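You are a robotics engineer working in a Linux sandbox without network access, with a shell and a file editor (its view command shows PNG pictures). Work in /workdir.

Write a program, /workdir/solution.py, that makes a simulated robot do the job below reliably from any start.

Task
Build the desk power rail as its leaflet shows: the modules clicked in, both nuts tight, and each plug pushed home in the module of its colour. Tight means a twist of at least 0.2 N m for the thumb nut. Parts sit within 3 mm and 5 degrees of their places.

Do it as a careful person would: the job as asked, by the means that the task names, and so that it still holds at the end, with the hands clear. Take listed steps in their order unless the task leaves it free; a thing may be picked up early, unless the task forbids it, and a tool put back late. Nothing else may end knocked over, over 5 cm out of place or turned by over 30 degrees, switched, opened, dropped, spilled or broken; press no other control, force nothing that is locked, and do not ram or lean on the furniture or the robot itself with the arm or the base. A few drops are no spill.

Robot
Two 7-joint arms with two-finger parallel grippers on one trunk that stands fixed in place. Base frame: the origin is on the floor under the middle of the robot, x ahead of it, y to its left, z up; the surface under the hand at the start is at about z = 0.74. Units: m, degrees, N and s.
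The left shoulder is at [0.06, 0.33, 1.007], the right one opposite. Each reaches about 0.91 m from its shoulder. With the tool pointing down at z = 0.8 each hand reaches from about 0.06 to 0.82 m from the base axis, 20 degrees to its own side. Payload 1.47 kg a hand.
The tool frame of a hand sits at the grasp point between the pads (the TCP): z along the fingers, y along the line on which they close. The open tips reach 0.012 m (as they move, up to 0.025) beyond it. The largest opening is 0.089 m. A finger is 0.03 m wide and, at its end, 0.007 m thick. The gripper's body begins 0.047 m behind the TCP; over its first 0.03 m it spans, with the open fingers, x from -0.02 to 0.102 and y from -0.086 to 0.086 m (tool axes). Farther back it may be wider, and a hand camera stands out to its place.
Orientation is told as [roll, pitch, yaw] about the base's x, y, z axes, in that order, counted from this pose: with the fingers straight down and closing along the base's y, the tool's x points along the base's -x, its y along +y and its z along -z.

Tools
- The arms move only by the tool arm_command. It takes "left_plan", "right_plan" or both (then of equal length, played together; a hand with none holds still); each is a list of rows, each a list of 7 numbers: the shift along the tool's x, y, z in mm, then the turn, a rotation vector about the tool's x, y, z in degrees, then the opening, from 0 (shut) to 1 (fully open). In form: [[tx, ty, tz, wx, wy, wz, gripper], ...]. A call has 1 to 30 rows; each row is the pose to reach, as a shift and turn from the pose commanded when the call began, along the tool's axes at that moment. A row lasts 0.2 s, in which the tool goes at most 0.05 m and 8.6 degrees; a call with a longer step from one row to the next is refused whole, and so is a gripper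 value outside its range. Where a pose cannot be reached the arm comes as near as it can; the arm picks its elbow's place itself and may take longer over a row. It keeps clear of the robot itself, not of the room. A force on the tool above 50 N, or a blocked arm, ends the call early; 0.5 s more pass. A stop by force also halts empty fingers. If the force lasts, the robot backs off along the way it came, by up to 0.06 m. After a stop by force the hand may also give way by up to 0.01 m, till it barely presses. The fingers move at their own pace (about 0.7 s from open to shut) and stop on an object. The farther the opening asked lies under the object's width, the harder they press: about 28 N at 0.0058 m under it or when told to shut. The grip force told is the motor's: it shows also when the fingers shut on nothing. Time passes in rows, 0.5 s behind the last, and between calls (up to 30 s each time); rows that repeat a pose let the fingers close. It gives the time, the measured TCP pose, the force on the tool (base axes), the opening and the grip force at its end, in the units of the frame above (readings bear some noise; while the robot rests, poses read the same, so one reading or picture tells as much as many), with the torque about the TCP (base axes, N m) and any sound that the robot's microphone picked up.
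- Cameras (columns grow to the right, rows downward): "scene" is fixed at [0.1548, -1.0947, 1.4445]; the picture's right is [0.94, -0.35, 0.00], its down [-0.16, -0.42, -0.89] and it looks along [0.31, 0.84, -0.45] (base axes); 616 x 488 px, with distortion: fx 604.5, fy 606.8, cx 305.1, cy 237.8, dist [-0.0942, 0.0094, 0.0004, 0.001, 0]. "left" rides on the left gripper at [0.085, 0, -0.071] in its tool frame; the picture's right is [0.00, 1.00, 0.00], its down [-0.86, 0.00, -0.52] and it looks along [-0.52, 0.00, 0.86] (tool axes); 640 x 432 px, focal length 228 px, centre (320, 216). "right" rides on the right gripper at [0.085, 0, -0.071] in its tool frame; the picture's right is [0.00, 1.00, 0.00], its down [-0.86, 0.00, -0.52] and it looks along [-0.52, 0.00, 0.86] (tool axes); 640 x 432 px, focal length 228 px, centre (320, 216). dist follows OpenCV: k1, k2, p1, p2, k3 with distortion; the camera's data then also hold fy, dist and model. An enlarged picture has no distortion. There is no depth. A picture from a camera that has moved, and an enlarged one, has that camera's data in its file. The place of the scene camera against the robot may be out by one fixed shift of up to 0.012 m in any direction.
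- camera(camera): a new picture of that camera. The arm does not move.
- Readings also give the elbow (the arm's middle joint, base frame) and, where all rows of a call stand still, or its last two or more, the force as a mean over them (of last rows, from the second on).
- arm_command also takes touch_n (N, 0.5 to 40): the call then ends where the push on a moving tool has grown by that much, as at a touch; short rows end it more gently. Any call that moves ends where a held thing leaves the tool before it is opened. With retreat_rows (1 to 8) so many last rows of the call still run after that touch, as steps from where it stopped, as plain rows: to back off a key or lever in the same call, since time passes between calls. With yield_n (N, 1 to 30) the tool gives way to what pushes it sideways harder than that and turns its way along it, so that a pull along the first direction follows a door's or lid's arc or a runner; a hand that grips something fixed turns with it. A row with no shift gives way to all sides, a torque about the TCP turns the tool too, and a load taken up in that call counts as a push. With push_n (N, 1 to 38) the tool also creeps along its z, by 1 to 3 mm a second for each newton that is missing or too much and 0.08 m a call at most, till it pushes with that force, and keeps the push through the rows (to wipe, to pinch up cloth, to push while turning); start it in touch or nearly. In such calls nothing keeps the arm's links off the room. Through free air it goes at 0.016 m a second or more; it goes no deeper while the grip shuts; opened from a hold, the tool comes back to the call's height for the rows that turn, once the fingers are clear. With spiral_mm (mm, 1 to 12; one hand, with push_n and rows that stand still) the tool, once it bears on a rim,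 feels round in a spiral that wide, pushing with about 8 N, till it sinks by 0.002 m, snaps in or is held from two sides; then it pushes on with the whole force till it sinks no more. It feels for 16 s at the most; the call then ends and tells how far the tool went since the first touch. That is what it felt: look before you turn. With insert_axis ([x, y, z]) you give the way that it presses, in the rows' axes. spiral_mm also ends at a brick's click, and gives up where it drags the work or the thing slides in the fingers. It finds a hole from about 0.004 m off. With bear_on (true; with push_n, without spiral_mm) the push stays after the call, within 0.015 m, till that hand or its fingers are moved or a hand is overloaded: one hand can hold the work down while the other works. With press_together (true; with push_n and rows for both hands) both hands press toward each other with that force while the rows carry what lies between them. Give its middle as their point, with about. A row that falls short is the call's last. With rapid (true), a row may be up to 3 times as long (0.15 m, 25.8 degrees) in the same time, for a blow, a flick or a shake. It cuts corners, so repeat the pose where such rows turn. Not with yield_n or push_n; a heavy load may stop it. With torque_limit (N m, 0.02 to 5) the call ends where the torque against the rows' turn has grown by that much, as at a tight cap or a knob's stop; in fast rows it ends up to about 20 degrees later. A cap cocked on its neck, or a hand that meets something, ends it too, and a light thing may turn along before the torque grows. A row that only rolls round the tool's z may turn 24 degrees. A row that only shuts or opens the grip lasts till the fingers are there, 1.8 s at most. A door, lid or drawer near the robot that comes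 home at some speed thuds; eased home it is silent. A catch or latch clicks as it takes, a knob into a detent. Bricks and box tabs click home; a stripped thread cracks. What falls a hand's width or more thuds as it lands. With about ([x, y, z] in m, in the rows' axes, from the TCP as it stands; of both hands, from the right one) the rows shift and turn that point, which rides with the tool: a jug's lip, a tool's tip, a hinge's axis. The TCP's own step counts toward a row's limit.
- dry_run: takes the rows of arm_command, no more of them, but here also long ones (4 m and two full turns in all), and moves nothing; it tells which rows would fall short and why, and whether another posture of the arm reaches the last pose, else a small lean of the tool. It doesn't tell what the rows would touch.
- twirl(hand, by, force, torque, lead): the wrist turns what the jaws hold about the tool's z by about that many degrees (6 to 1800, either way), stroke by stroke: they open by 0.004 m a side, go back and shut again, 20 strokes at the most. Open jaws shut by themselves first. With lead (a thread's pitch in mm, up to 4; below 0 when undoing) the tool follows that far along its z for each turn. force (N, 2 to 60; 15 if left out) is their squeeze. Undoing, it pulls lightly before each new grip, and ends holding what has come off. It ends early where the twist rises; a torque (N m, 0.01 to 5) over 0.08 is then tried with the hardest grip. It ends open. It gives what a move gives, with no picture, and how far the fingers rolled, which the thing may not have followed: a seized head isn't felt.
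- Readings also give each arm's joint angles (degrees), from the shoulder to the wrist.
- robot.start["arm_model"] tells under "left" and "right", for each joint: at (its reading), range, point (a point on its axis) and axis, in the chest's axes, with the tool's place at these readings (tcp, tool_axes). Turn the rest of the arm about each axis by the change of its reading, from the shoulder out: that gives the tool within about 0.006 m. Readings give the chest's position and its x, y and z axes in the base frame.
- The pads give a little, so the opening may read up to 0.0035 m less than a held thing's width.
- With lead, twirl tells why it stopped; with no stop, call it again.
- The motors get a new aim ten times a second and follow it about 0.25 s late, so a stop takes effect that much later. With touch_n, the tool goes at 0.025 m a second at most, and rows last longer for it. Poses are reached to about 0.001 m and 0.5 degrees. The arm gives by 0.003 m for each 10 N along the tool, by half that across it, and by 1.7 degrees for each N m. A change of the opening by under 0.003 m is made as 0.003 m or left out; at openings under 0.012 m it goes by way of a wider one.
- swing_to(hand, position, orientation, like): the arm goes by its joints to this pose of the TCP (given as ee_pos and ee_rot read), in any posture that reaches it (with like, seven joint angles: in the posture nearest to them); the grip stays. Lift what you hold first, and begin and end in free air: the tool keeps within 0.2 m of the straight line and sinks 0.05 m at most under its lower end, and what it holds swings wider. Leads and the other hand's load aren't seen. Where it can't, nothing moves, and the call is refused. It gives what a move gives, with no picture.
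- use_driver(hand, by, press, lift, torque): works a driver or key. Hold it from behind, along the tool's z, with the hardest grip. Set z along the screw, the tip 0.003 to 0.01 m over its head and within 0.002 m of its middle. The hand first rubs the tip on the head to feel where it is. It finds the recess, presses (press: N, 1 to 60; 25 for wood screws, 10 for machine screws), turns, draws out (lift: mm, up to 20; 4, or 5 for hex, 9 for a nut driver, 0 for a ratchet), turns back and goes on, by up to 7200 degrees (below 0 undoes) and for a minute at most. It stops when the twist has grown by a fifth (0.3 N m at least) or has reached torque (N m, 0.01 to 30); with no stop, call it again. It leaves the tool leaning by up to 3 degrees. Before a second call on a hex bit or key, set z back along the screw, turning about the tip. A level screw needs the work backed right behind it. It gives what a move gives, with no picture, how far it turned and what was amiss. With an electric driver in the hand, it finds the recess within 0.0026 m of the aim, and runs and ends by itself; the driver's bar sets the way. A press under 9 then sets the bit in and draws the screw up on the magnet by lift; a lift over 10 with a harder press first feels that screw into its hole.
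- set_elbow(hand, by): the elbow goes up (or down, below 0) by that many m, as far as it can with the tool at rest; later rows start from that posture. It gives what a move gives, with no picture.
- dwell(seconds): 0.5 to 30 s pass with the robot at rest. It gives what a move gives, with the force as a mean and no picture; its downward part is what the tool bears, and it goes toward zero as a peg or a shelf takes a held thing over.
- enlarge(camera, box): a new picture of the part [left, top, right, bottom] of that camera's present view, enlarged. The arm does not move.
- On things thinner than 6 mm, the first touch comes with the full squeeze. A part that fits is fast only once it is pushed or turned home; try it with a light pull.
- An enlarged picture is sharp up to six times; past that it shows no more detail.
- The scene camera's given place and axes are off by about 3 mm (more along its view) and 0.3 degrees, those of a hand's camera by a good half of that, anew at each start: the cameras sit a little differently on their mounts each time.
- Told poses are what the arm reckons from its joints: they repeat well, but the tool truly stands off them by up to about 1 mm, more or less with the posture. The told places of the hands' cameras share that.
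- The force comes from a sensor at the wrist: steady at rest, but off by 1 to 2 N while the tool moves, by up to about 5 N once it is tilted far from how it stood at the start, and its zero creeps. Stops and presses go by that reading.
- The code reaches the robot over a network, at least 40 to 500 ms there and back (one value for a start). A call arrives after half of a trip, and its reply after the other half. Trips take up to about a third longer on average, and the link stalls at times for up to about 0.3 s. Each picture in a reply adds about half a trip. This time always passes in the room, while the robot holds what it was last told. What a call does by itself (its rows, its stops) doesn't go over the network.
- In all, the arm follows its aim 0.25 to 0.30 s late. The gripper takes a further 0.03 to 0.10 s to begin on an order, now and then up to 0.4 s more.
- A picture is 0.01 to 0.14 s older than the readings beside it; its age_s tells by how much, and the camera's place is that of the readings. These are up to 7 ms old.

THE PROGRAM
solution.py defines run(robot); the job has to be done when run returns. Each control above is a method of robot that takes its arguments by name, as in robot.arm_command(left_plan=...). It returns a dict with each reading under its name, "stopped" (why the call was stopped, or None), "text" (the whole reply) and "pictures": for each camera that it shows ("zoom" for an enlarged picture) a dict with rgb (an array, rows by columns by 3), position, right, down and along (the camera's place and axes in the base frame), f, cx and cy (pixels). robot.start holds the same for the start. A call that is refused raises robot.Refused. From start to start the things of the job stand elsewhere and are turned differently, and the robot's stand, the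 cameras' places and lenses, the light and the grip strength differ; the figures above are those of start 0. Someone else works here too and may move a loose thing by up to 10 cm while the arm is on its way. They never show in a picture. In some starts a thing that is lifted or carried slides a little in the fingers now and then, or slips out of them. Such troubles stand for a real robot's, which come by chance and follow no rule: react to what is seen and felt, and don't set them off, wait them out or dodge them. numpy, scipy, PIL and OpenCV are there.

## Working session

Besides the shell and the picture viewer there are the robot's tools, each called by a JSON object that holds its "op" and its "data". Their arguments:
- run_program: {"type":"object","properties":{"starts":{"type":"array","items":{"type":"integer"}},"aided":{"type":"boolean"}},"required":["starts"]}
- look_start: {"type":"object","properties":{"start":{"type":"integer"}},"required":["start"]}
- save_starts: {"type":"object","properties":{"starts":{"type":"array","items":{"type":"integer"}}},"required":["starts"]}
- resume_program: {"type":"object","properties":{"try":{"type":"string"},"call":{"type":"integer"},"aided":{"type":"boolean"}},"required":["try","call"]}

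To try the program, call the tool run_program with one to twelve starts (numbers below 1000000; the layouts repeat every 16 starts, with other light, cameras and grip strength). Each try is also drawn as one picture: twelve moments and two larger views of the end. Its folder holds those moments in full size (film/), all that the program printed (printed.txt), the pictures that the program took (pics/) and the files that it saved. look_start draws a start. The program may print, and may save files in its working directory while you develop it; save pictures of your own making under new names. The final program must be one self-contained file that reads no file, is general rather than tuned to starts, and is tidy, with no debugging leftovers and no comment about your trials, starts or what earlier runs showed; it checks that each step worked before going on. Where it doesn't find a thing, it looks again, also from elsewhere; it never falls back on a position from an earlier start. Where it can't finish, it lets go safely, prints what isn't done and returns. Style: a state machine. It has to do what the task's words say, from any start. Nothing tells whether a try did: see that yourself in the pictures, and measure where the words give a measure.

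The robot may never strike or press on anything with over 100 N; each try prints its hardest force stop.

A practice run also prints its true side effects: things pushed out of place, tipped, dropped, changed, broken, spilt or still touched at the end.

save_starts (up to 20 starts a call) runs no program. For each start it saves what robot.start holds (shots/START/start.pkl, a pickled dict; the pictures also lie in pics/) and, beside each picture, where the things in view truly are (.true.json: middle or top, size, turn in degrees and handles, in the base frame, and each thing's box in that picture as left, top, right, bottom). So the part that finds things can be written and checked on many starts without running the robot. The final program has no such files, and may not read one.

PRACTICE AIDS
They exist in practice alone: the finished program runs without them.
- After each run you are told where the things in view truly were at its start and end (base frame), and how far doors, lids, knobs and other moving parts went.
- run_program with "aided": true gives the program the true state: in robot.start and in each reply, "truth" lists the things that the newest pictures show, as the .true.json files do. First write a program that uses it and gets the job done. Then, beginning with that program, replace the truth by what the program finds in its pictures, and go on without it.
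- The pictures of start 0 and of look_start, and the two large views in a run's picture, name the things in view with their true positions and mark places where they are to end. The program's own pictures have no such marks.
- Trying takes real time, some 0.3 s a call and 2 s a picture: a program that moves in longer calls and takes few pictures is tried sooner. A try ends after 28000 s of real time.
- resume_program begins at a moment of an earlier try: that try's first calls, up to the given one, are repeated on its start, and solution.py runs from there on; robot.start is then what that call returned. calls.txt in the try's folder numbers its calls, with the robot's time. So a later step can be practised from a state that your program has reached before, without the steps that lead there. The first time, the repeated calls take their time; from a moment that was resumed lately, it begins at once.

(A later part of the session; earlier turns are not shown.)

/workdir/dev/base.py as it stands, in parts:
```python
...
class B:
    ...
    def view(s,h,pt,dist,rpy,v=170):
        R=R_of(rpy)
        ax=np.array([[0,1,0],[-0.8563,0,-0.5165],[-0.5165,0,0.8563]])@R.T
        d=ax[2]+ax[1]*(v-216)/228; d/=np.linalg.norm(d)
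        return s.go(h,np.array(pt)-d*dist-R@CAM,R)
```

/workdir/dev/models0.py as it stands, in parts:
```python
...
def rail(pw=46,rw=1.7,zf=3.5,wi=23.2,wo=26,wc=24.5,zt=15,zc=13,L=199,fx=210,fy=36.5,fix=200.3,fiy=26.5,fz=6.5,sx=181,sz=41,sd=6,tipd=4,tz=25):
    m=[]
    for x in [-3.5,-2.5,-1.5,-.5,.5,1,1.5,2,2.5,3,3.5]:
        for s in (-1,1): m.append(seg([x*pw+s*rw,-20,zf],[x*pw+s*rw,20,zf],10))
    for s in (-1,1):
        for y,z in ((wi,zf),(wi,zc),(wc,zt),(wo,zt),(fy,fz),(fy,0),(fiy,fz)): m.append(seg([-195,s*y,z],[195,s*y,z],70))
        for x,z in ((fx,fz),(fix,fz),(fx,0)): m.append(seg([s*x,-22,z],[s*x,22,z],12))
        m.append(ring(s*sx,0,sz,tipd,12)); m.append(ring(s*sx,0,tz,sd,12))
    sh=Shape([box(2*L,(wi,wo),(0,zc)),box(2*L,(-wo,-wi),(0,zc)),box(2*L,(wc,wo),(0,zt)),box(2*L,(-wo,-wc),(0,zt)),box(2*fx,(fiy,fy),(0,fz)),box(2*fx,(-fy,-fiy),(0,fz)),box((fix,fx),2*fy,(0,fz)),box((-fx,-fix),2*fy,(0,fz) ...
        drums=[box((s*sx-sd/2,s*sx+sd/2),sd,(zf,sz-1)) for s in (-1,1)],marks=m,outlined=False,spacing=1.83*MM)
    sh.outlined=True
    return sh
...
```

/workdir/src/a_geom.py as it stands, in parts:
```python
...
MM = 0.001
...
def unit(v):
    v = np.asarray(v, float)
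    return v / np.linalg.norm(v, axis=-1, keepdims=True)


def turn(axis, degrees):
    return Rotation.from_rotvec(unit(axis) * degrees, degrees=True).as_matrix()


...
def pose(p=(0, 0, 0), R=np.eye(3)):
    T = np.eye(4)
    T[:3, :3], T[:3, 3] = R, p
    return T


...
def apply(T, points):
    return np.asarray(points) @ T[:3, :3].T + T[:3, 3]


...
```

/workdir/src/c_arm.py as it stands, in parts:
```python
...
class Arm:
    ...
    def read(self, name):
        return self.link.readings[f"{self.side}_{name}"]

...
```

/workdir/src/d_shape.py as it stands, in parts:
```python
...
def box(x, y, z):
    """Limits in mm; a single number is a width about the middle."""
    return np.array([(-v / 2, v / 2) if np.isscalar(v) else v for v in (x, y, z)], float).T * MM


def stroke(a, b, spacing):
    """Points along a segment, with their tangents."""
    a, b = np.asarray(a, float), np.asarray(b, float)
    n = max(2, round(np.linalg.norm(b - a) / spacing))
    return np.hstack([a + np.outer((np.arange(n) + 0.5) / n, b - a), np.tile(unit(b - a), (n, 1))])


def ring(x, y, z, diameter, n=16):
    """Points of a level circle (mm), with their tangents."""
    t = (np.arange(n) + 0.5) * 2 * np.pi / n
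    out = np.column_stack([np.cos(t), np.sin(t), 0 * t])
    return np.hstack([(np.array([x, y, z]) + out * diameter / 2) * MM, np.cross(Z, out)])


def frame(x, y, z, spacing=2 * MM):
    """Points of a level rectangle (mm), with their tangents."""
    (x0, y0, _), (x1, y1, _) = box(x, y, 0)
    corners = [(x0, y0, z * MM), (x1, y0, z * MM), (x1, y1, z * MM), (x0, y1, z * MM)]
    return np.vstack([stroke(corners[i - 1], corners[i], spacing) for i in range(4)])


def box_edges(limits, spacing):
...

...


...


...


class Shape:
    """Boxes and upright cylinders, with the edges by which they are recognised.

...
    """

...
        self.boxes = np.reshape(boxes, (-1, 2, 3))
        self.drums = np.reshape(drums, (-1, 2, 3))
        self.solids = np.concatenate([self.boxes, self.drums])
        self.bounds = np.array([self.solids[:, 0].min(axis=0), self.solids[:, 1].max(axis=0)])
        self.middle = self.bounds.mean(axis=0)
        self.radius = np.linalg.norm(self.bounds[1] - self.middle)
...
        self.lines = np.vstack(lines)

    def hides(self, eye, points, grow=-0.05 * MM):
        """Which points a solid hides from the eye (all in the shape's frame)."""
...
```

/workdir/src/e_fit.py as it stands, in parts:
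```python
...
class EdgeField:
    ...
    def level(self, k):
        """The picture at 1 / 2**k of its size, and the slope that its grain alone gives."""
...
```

View /workdir/view/a.png

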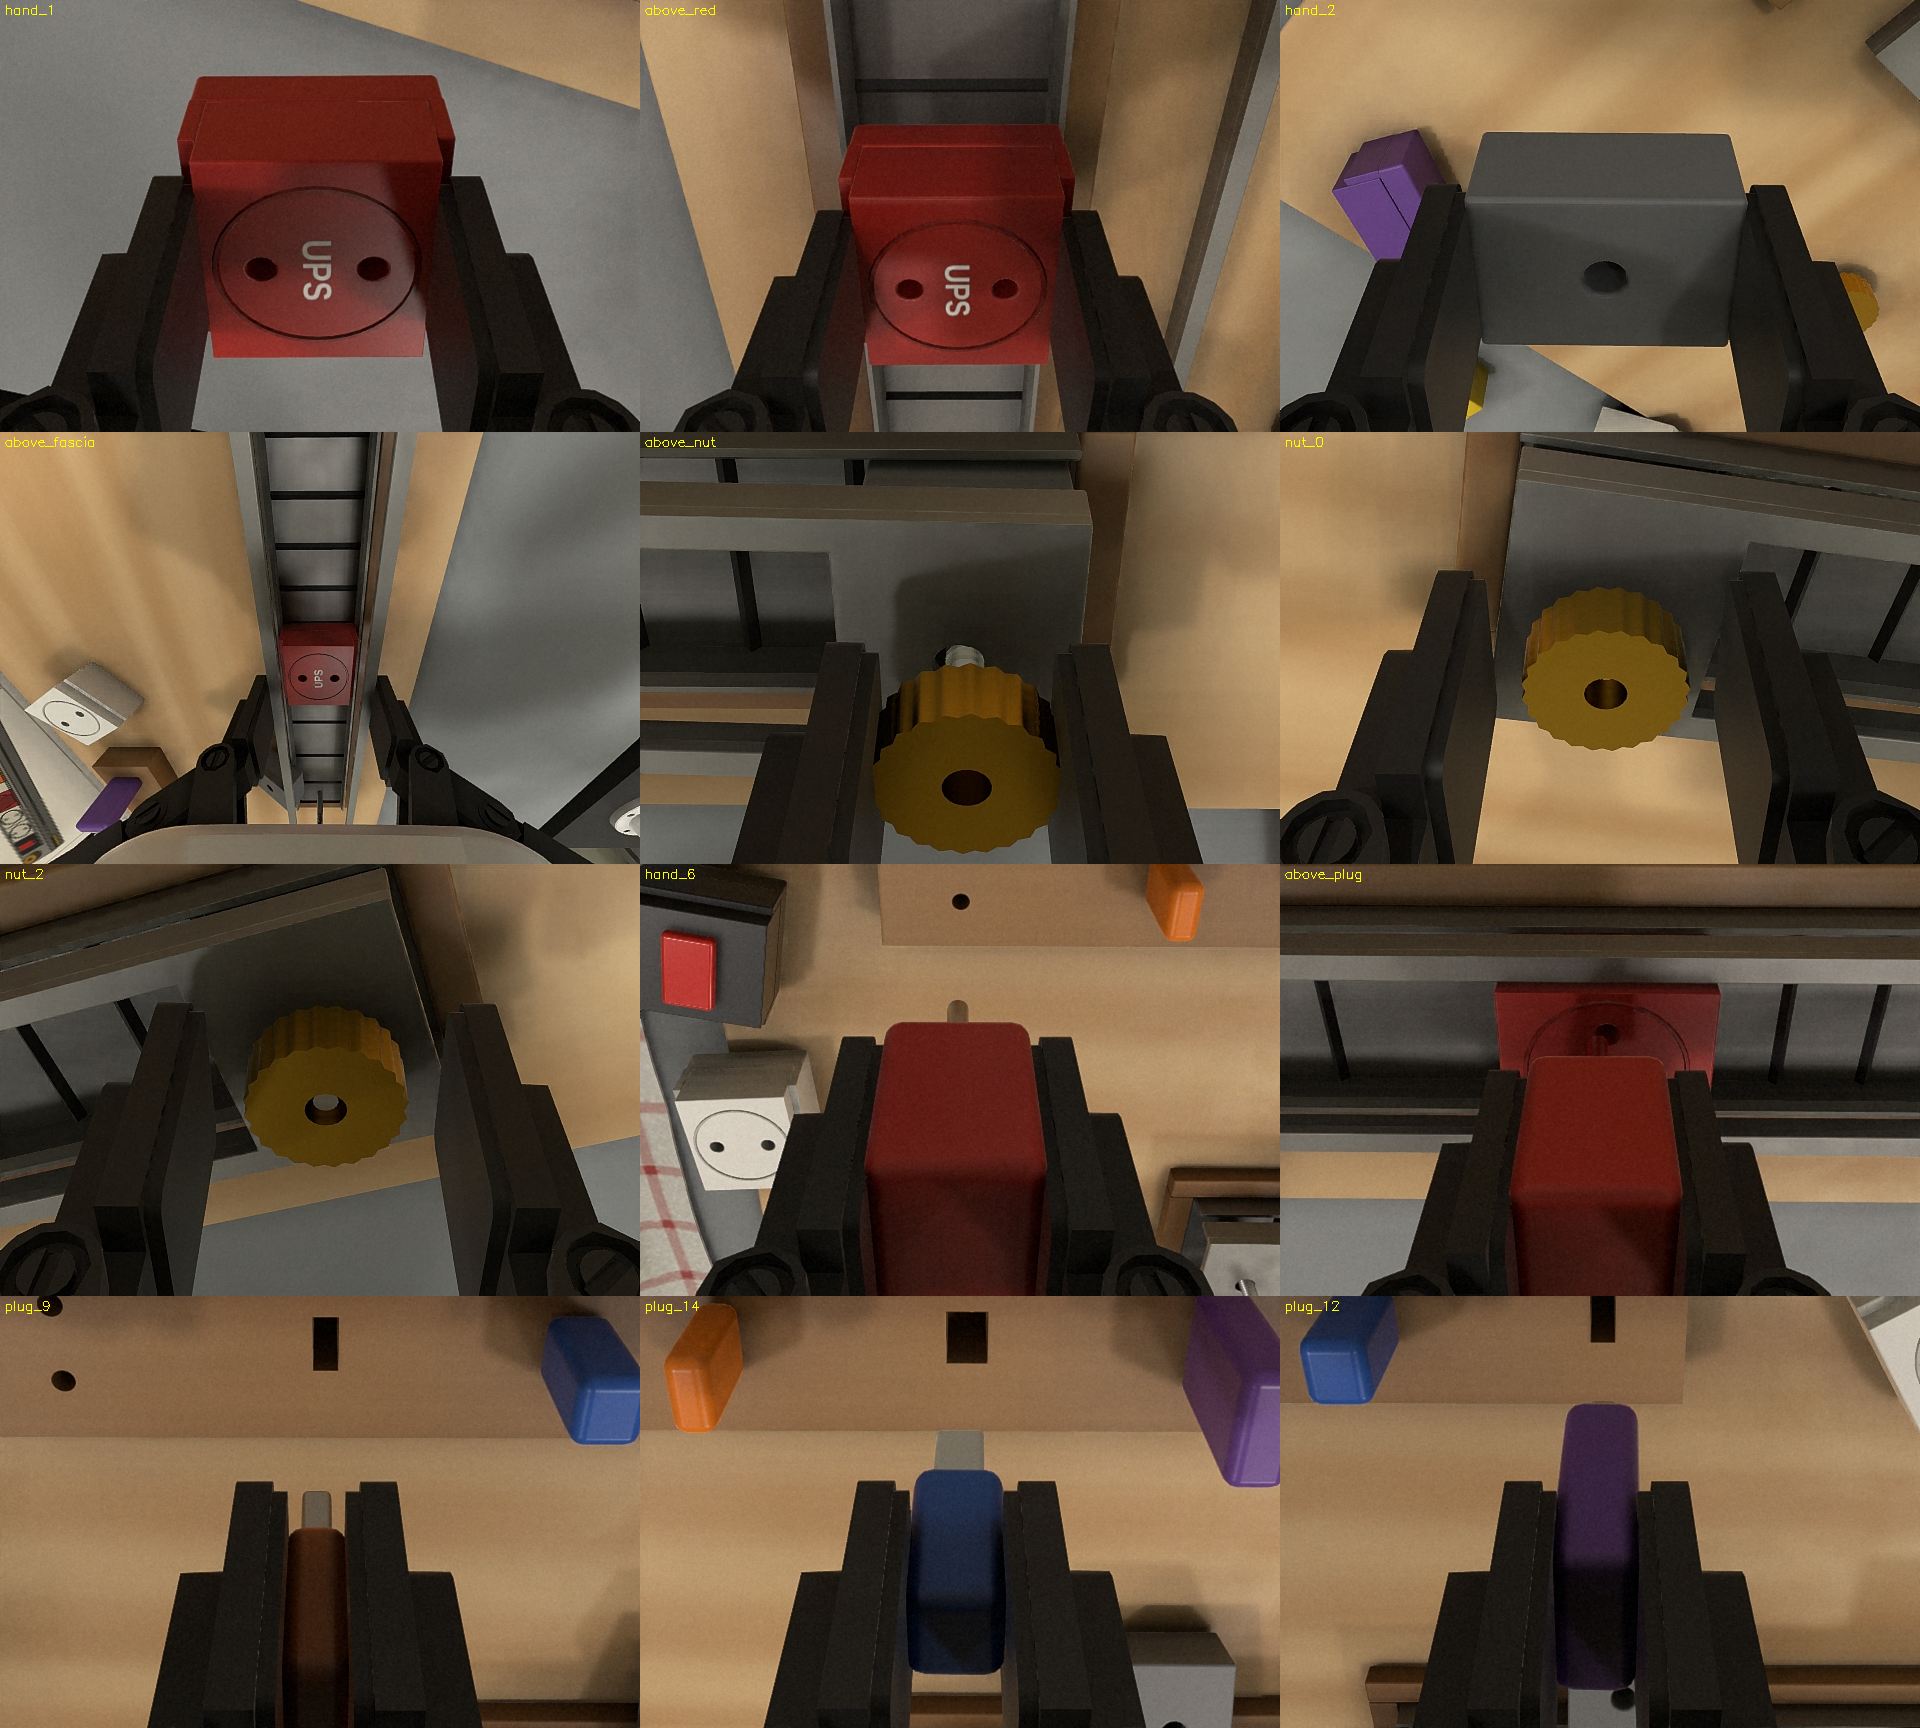

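```bash
cd /workdir && python3 - <<'EOF'
s=open('src/d_shape.py').read()
i=s.index('class Shape:')
s=s[:i]+'''def lengthwise(half, y, z, spacing=4 * MM):
    """The two lines along x at plus and minus y (mm)."""
    return np.vstack([stroke(np.array([-half, s * y, z]) * MM, np.array([half, s * y, z]) * MM, spacing) for s in (-1, 1)])


def crosswise(places, half, z, spacing=2.5 * MM):
    """Lines along y at these x (mm)."""
    return np.vstack([stroke(np.array([x, -half, z]) * MM, np.array([x, half, z]) * MM, spacing) for x in places])


def corners(limits):
    return np.array(list(itertools.product(*np.transpose(limits))))


class Shape:
    """Boxes and upright cylinders, with the edges by which they are recognised.

    `marks` are further edges; a `bare` shape has no others on its boxes. With `rounding`
    the first box has round edges, of which only the silhouette shows.
    """

    def __init__(self, boxes=(), drums=(), marks=(), bare=False, rounding=0.0, spacing=2.5 * MM):
        self.boxes = np.reshape(boxes, (-1, 2, 3))
        self.drums = np.reshape(drums, (-1, 2, 3))
        self.solids = np.concatenate([self.boxes, self.drums])
        self.bounds = np.array([self.solids[:, 0].min(axis=0), self.solids[:, 1].max(axis=0)])
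        self.middle = self.bounds.mean(axis=0)
        self.radius = np.linalg.norm(self.bounds[1] - self.middle)
        self.rounding, self.spacing, self.sketches = rounding, spacing, {}
        rims = [ring(*d.mean(axis=0)[:2] / MM, z / MM, (d[1, 0] - d[0, 0]) / MM, 24) for d in self.drums for z in d[:, 2]]
        self.hull = np.vstack([corners(b) for b in self.boxes] + [r[:, :3] for r in rims])
        lines = [np.zeros((0, 6)), *marks]
        if rounding:
            self.core = box_edges(self.boxes[0] + [[rounding], [-rounding]], spacing / 2)
            self.solids[0] += [[0.3 * rounding], [-0.3 * rounding]]
        if not bare:
            lines += [box_edges(b, spacing) for b in self.boxes[bool(rounding):]] + rims
        self.lines = np.vstack(lines)

    def hides(self, eye, points, grow=-0.05 * MM):
        """Which points a solid hides from the eye (all in the shape's frame)."""
        way = (eye - points)[:, None] + 1e-12
        low, high = self.solids[:, 0] - grow, self.solids[:, 1] + grow
        a, b = (low - points[:, None]) / way, (high - points[:, None]) / way
        enter, leave = np.minimum(a, b).max(axis=2), np.maximum(a, b).min(axis=2)
        for i in range(len(self.boxes), len(self.solids)):
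            off, flat = points[:, :2] - self.solids[i].mean(axis=0)[:2], way[:, 0, :2]
            nearest = -(off * flat).sum(axis=1) / (flat ** 2).sum(axis=1)
            room = ((high[i, 0] - low[i, 0]) / 2) ** 2 - ((off + nearest[:, None] * flat) ** 2).sum(axis=1)
            half = np.sqrt(np.maximum(room, 0) / (flat ** 2).sum(axis=1))
            enter[:, i], leave[:, i] = np.maximum(enter[:, i], nearest - half), np.minimum(leave[:, i], nearest + half)
        return (np.maximum(enter, 0) < np.minimum(leave, 1)).any(axis=1)

    def edges(self, eye):
        """The edge points that are seen from the eye, with their tangents."""
        lines = [self.lines]
        for low, high in self.drums:
            middle, r = (low + high) / 2, (high[0] - low[0]) / 2
            toward = (eye - middle) * [1, 1, 0] + [1e-9, 0, 0]
            cos = r / max(np.linalg.norm(toward), r)
            for side in (-1, 1):
                at = middle + r * (cos * unit(toward) + side * np.sqrt(1 - cos ** 2) * np.cross(Z, unit(toward)))
                lines.append(stroke([*at[:2], low[2]], [*at[:2], high[2]], self.spacing))
        lines = np.vstack(lines)
        lines = lines[~self.hides(eye, lines[:, :3])]
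        if self.rounding:
            points, tangents = self.core[:, :3], self.core[:, 3:]
            outward = np.sign(points - self.boxes[0].mean(axis=0)) * (1 - np.abs(tangents))
            normals = unit(np.cross(tangents, eye - points) + 1e-12)
            normals *= np.sign((normals * outward).sum(axis=1, keepdims=True))
            silhouette = np.hstack([points + normals * self.rounding, tangents])
            lines = np.vstack([lines, silhouette[(normals * outward > -1e-6).all(axis=1)]])
        return lines

    def sketch(self, eye):
        """A thinned set of the edges, kept for each rough direction of view."""
        key = tuple(np.round(6 * unit(eye - self.middle)))
        if key not in self.sketches:
            self.sketches[key] = self.edges(self.middle + (0.22 + 2 * self.radius) * unit(key))[::2]
        return self.sketches[key]

    def lowest(self, T):
        return apply(T, self.hull)[:, 2].min()

    def resting(self, R, place, level):
        """The pose with this rotation whose middle is over the place and foot at the level."""
        return pose([*(place[:2] - (R @ self.middle)[:2]), level - (self.hull @ R[2]).min()], R)
'''
open('src/d_shape.py','w').write(s)
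EOF
cat > src/f_kit.py <<'EOF'


# ------------------------------------------------------ the kit and its bench
# Sizes are in mm. The rail's frame lies on the board under the rail's middle, with x
# leading away from the mains end and y toward the leaflet. A part's frame lies under
# its middle and has the rail's axes once the part is in its place.

BOARD_LEVEL = 0.758
TABLE, FLOOR, WALL_TOP, STUD_X, STUD_TOP = -18.0, 5.0, 16.0, 181.0, 43.0
MODULE_HEIGHT, BLOCK_HEIGHT, PLATE, HOLDER_TOP, HOLDER_Y = 28.0, 22.0, 3.0, 20.0, 180.0
RIDGES = (-161, -115, -69, -23, 23, 46, 69, 92, 115, 138, 161)

RAIL = Shape(
    boxes=[box(400, (s * 23, s * 26)[::s], (0, 13.4)) for s in (-1, 1)]
    + [box(400, (s * 24.5, s * 26)[::s], (0, 15.8)) for s in (-1, 1)]
    + [box(420, (s * 26.4, s * 37)[::s], (0, 7.4)) for s in (-1, 1)]
    + [box((s * 200.7, s * 210.2)[::s], 74, (0, 7.4)) for s in (-1, 1)],
    drums=[box((s * STUD_X - 3, s * STUD_X + 3), 6, (FLOOR, STUD_TOP - 1)) for s in (-1, 1)],
    marks=[crosswise([x + s * 1.77 for x in RIDGES for s in (-1, 1)], 21, FLOOR),
           crosswise([-210.2, -200.7, 200.7, 210.2], 22, 7.4),
           *(lengthwise(196, y, z) for y, z in ((23, FLOOR), (23, 13.4), (24.5, 15.8), (26, 15.8), (37, 7.4))),
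           *(ring(s * STUD_X, 0, STUD_TOP, 4, 12) for s in (-1, 1))],
    bare=True)

FASCIA = Shape(
    boxes=[box(400, (s * 20.4, s * 26)[::s], (8, 11)) for s in (-1, 1)]
    + [box(400, (s * 23, s * 26)[::s], (0, 8)) for s in (-1, 1)]
    + [box((s * 162, s * 200)[::s], 52, (8, 11)) for s in (-1, 1)],
    marks=[lengthwise(198, 26, 11), lengthwise(198, 26, 0), lengthwise(160, 20.4, 11),
           crosswise([-200, 200], 24, 11, 1.5 * MM), crosswise([-162, 162], 19, 11, 1.5 * MM),
           *(ring(s * STUD_X, 0, 11, 8) for s in (-1, 1))],
    bare=True)

BLOCK = Shape([box(33.6, 44.6, (0, BLOCK_HEIGHT))], marks=[ring(0, 0, z, 7.7) for z in (0, BLOCK_HEIGHT)])
NUT = Shape(drums=[box(25.2, 25.2, (5, 15)), box(14, 14, (0, 5))], marks=[ring(0, 0, z, 6.5) for z in (0, 15)])


def module(width, marks=(), extra=()):
    return Shape([box(width - 0.8, 44.8, (0.1, 21.6)), box(width, 39.3, (9.3, MODULE_HEIGHT)), *extra], marks=marks)


def port(x, y):
    return module(22.2, [frame(x, y, MODULE_HEIGHT)])


def plug(x, y, height, pin):
    return Shape([box(x, y, (0, height)), pin], rounding=2 * MM)


SOCKET = module(44.9, [ring(0, 0, MODULE_HEIGHT, 34.6, 40), *(ring(0, y, MODULE_HEIGHT, 5.4, 10) for y in (-9.5, 9.5))])
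SWITCH = module(44.9, extra=[box(15.4, 25.4, (MODULE_HEIGHT, 31.6))])
CHARGER = Shape([box(23.8, 35.6, (0, 34))], [box(4, (y - 2, y + 2), (-16, 0)) for y in (-9.5, 9.5)], rounding=2 * MM)

# Hue (degrees) and strength of each colour, on log channel ratios against a neutral grey.
COLOURS = {"red": (6, 1.05), "orange": (56, 1.1), "yellow": (82, 1.15), "gold": (77, 1.2),
           "green": (142, 0.87), "blue": (233, 0.72), "purple": (300, 0.67)}


class Part:
    """One loose thing of the kit: what it is, where it belongs and where it was last seen."""

    def __init__(self, name, kind, colour, shape, x, z, label=None, stand=None):
        self.name, self.kind, self.colour, self.shape = name, kind, colour, shape
        self.seat = pose(np.array([x, 0, z]) * MM)
        self.label, self.stand = label, stand
        self.pose, self.placed, self.sure_of_way = None, False, False

    @property
    def middle(self):
        return apply(self.pose, self.shape.middle)


def leaflet_parts():
    """The parts in the order of the leaflet's steps."""
    top = FLOOR + MODULE_HEIGHT
    plate = FLOOR + BLOCK_HEIGHT + PLATE
    return [
        Part("switch module", "module", "black", SWITCH, -138, FLOOR),
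        Part("first white socket module", "module", "white", SOCKET, -92, FLOOR),
        Part("second white socket module", "module", "white", SOCKET, -46, FLOOR),
        Part("red socket module", "module", "red", SOCKET, 0, FLOOR, label="middle"),
        Part("blank module", "module", "white", module(22.2), 34.5, FLOOR),
        Part("usb module", "module", "orange", port(5.8, 13.3), 57.5, FLOOR, label="end"),
        Part("phone module", "module", "yellow", port(7.8, 10.4), 80.5, FLOOR, label="end"),
        Part("network module", "module", "blue", port(9.2, 12.9), 103.5, FLOOR, label="end"),
        Part("audio module", "module", "green", module(22.2, [ring(0, 0, MODULE_HEIGHT, 4, 10)]), 126.5, FLOOR, label="end"),
        Part("video module", "module", "purple", port(5.8, 15.3), 149.5, FLOOR, label="end"),
        Part("first end block", "block", "grey", BLOCK, -STUD_X, FLOOR),
        Part("second end block", "block", "grey", BLOCK, STUD_X, FLOOR),
        Part("fascia", "fascia", "grey", FASCIA, 0, plate - 11),
        Part("first thumb nut", "nut", "gold", NUT, -STUD_X, plate),
        Part("second thumb nut", "nut", "gold", NUT, STUD_X, plate),
        Part("red charger", "plug", "red", CHARGER, 0, top, stand=-300),
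        Part("usb stick", "plug", "orange", plug(8.8, 17.7, 26.5, box(4.5, 12, (-10, 0))), 57.5, top, stand=-240),
        Part("network tester", "plug", "blue", plug(13.8, 15.8, 28.5, box(8, 11.6, (-12, 0))), 103.5, top, stand=-185),
        Part("video stick", "plug", "purple", plug(11.8, 25.8, 40, box(4.5, 14, (-10, 0))), 149.5, top, stand=-130),
    ]


BOARD = box((-386, 390), (-76, 243), (-60, 0))
HOLDER = box((-325, -110), (155, 205), (0, HOLDER_TOP))
CLOTH = box((-800, -412), (-140, 235), (-60, TABLE + 5))
TABLE_TOP = box((-800, 540), (-335, 258), (-80, TABLE))
SIDE_TABLE = box((560, 900), (-230, 300), (-80, 130))
LEAFLET = (box(1400, (0, 420), (-40, 0)), pose(np.array([0, 256, TABLE]) * MM, turn(X, 60)))
CHANNEL = [box(420, 74, (0, 7.4)), box(400, (23, 26), (0, WALL_TOP)), box(400, (-26, -23), (0, WALL_TOP)), *RAIL.drums]
EOF
grep -n "outlined" src/*.py dev/lib.py; sed -i 's/outlined=False/bare=True/' dev/lib.py
```

```text
dev/lib.py:80:    return Shape([box(1,1,(-60,-59))],marks=m,outlined=False)
```

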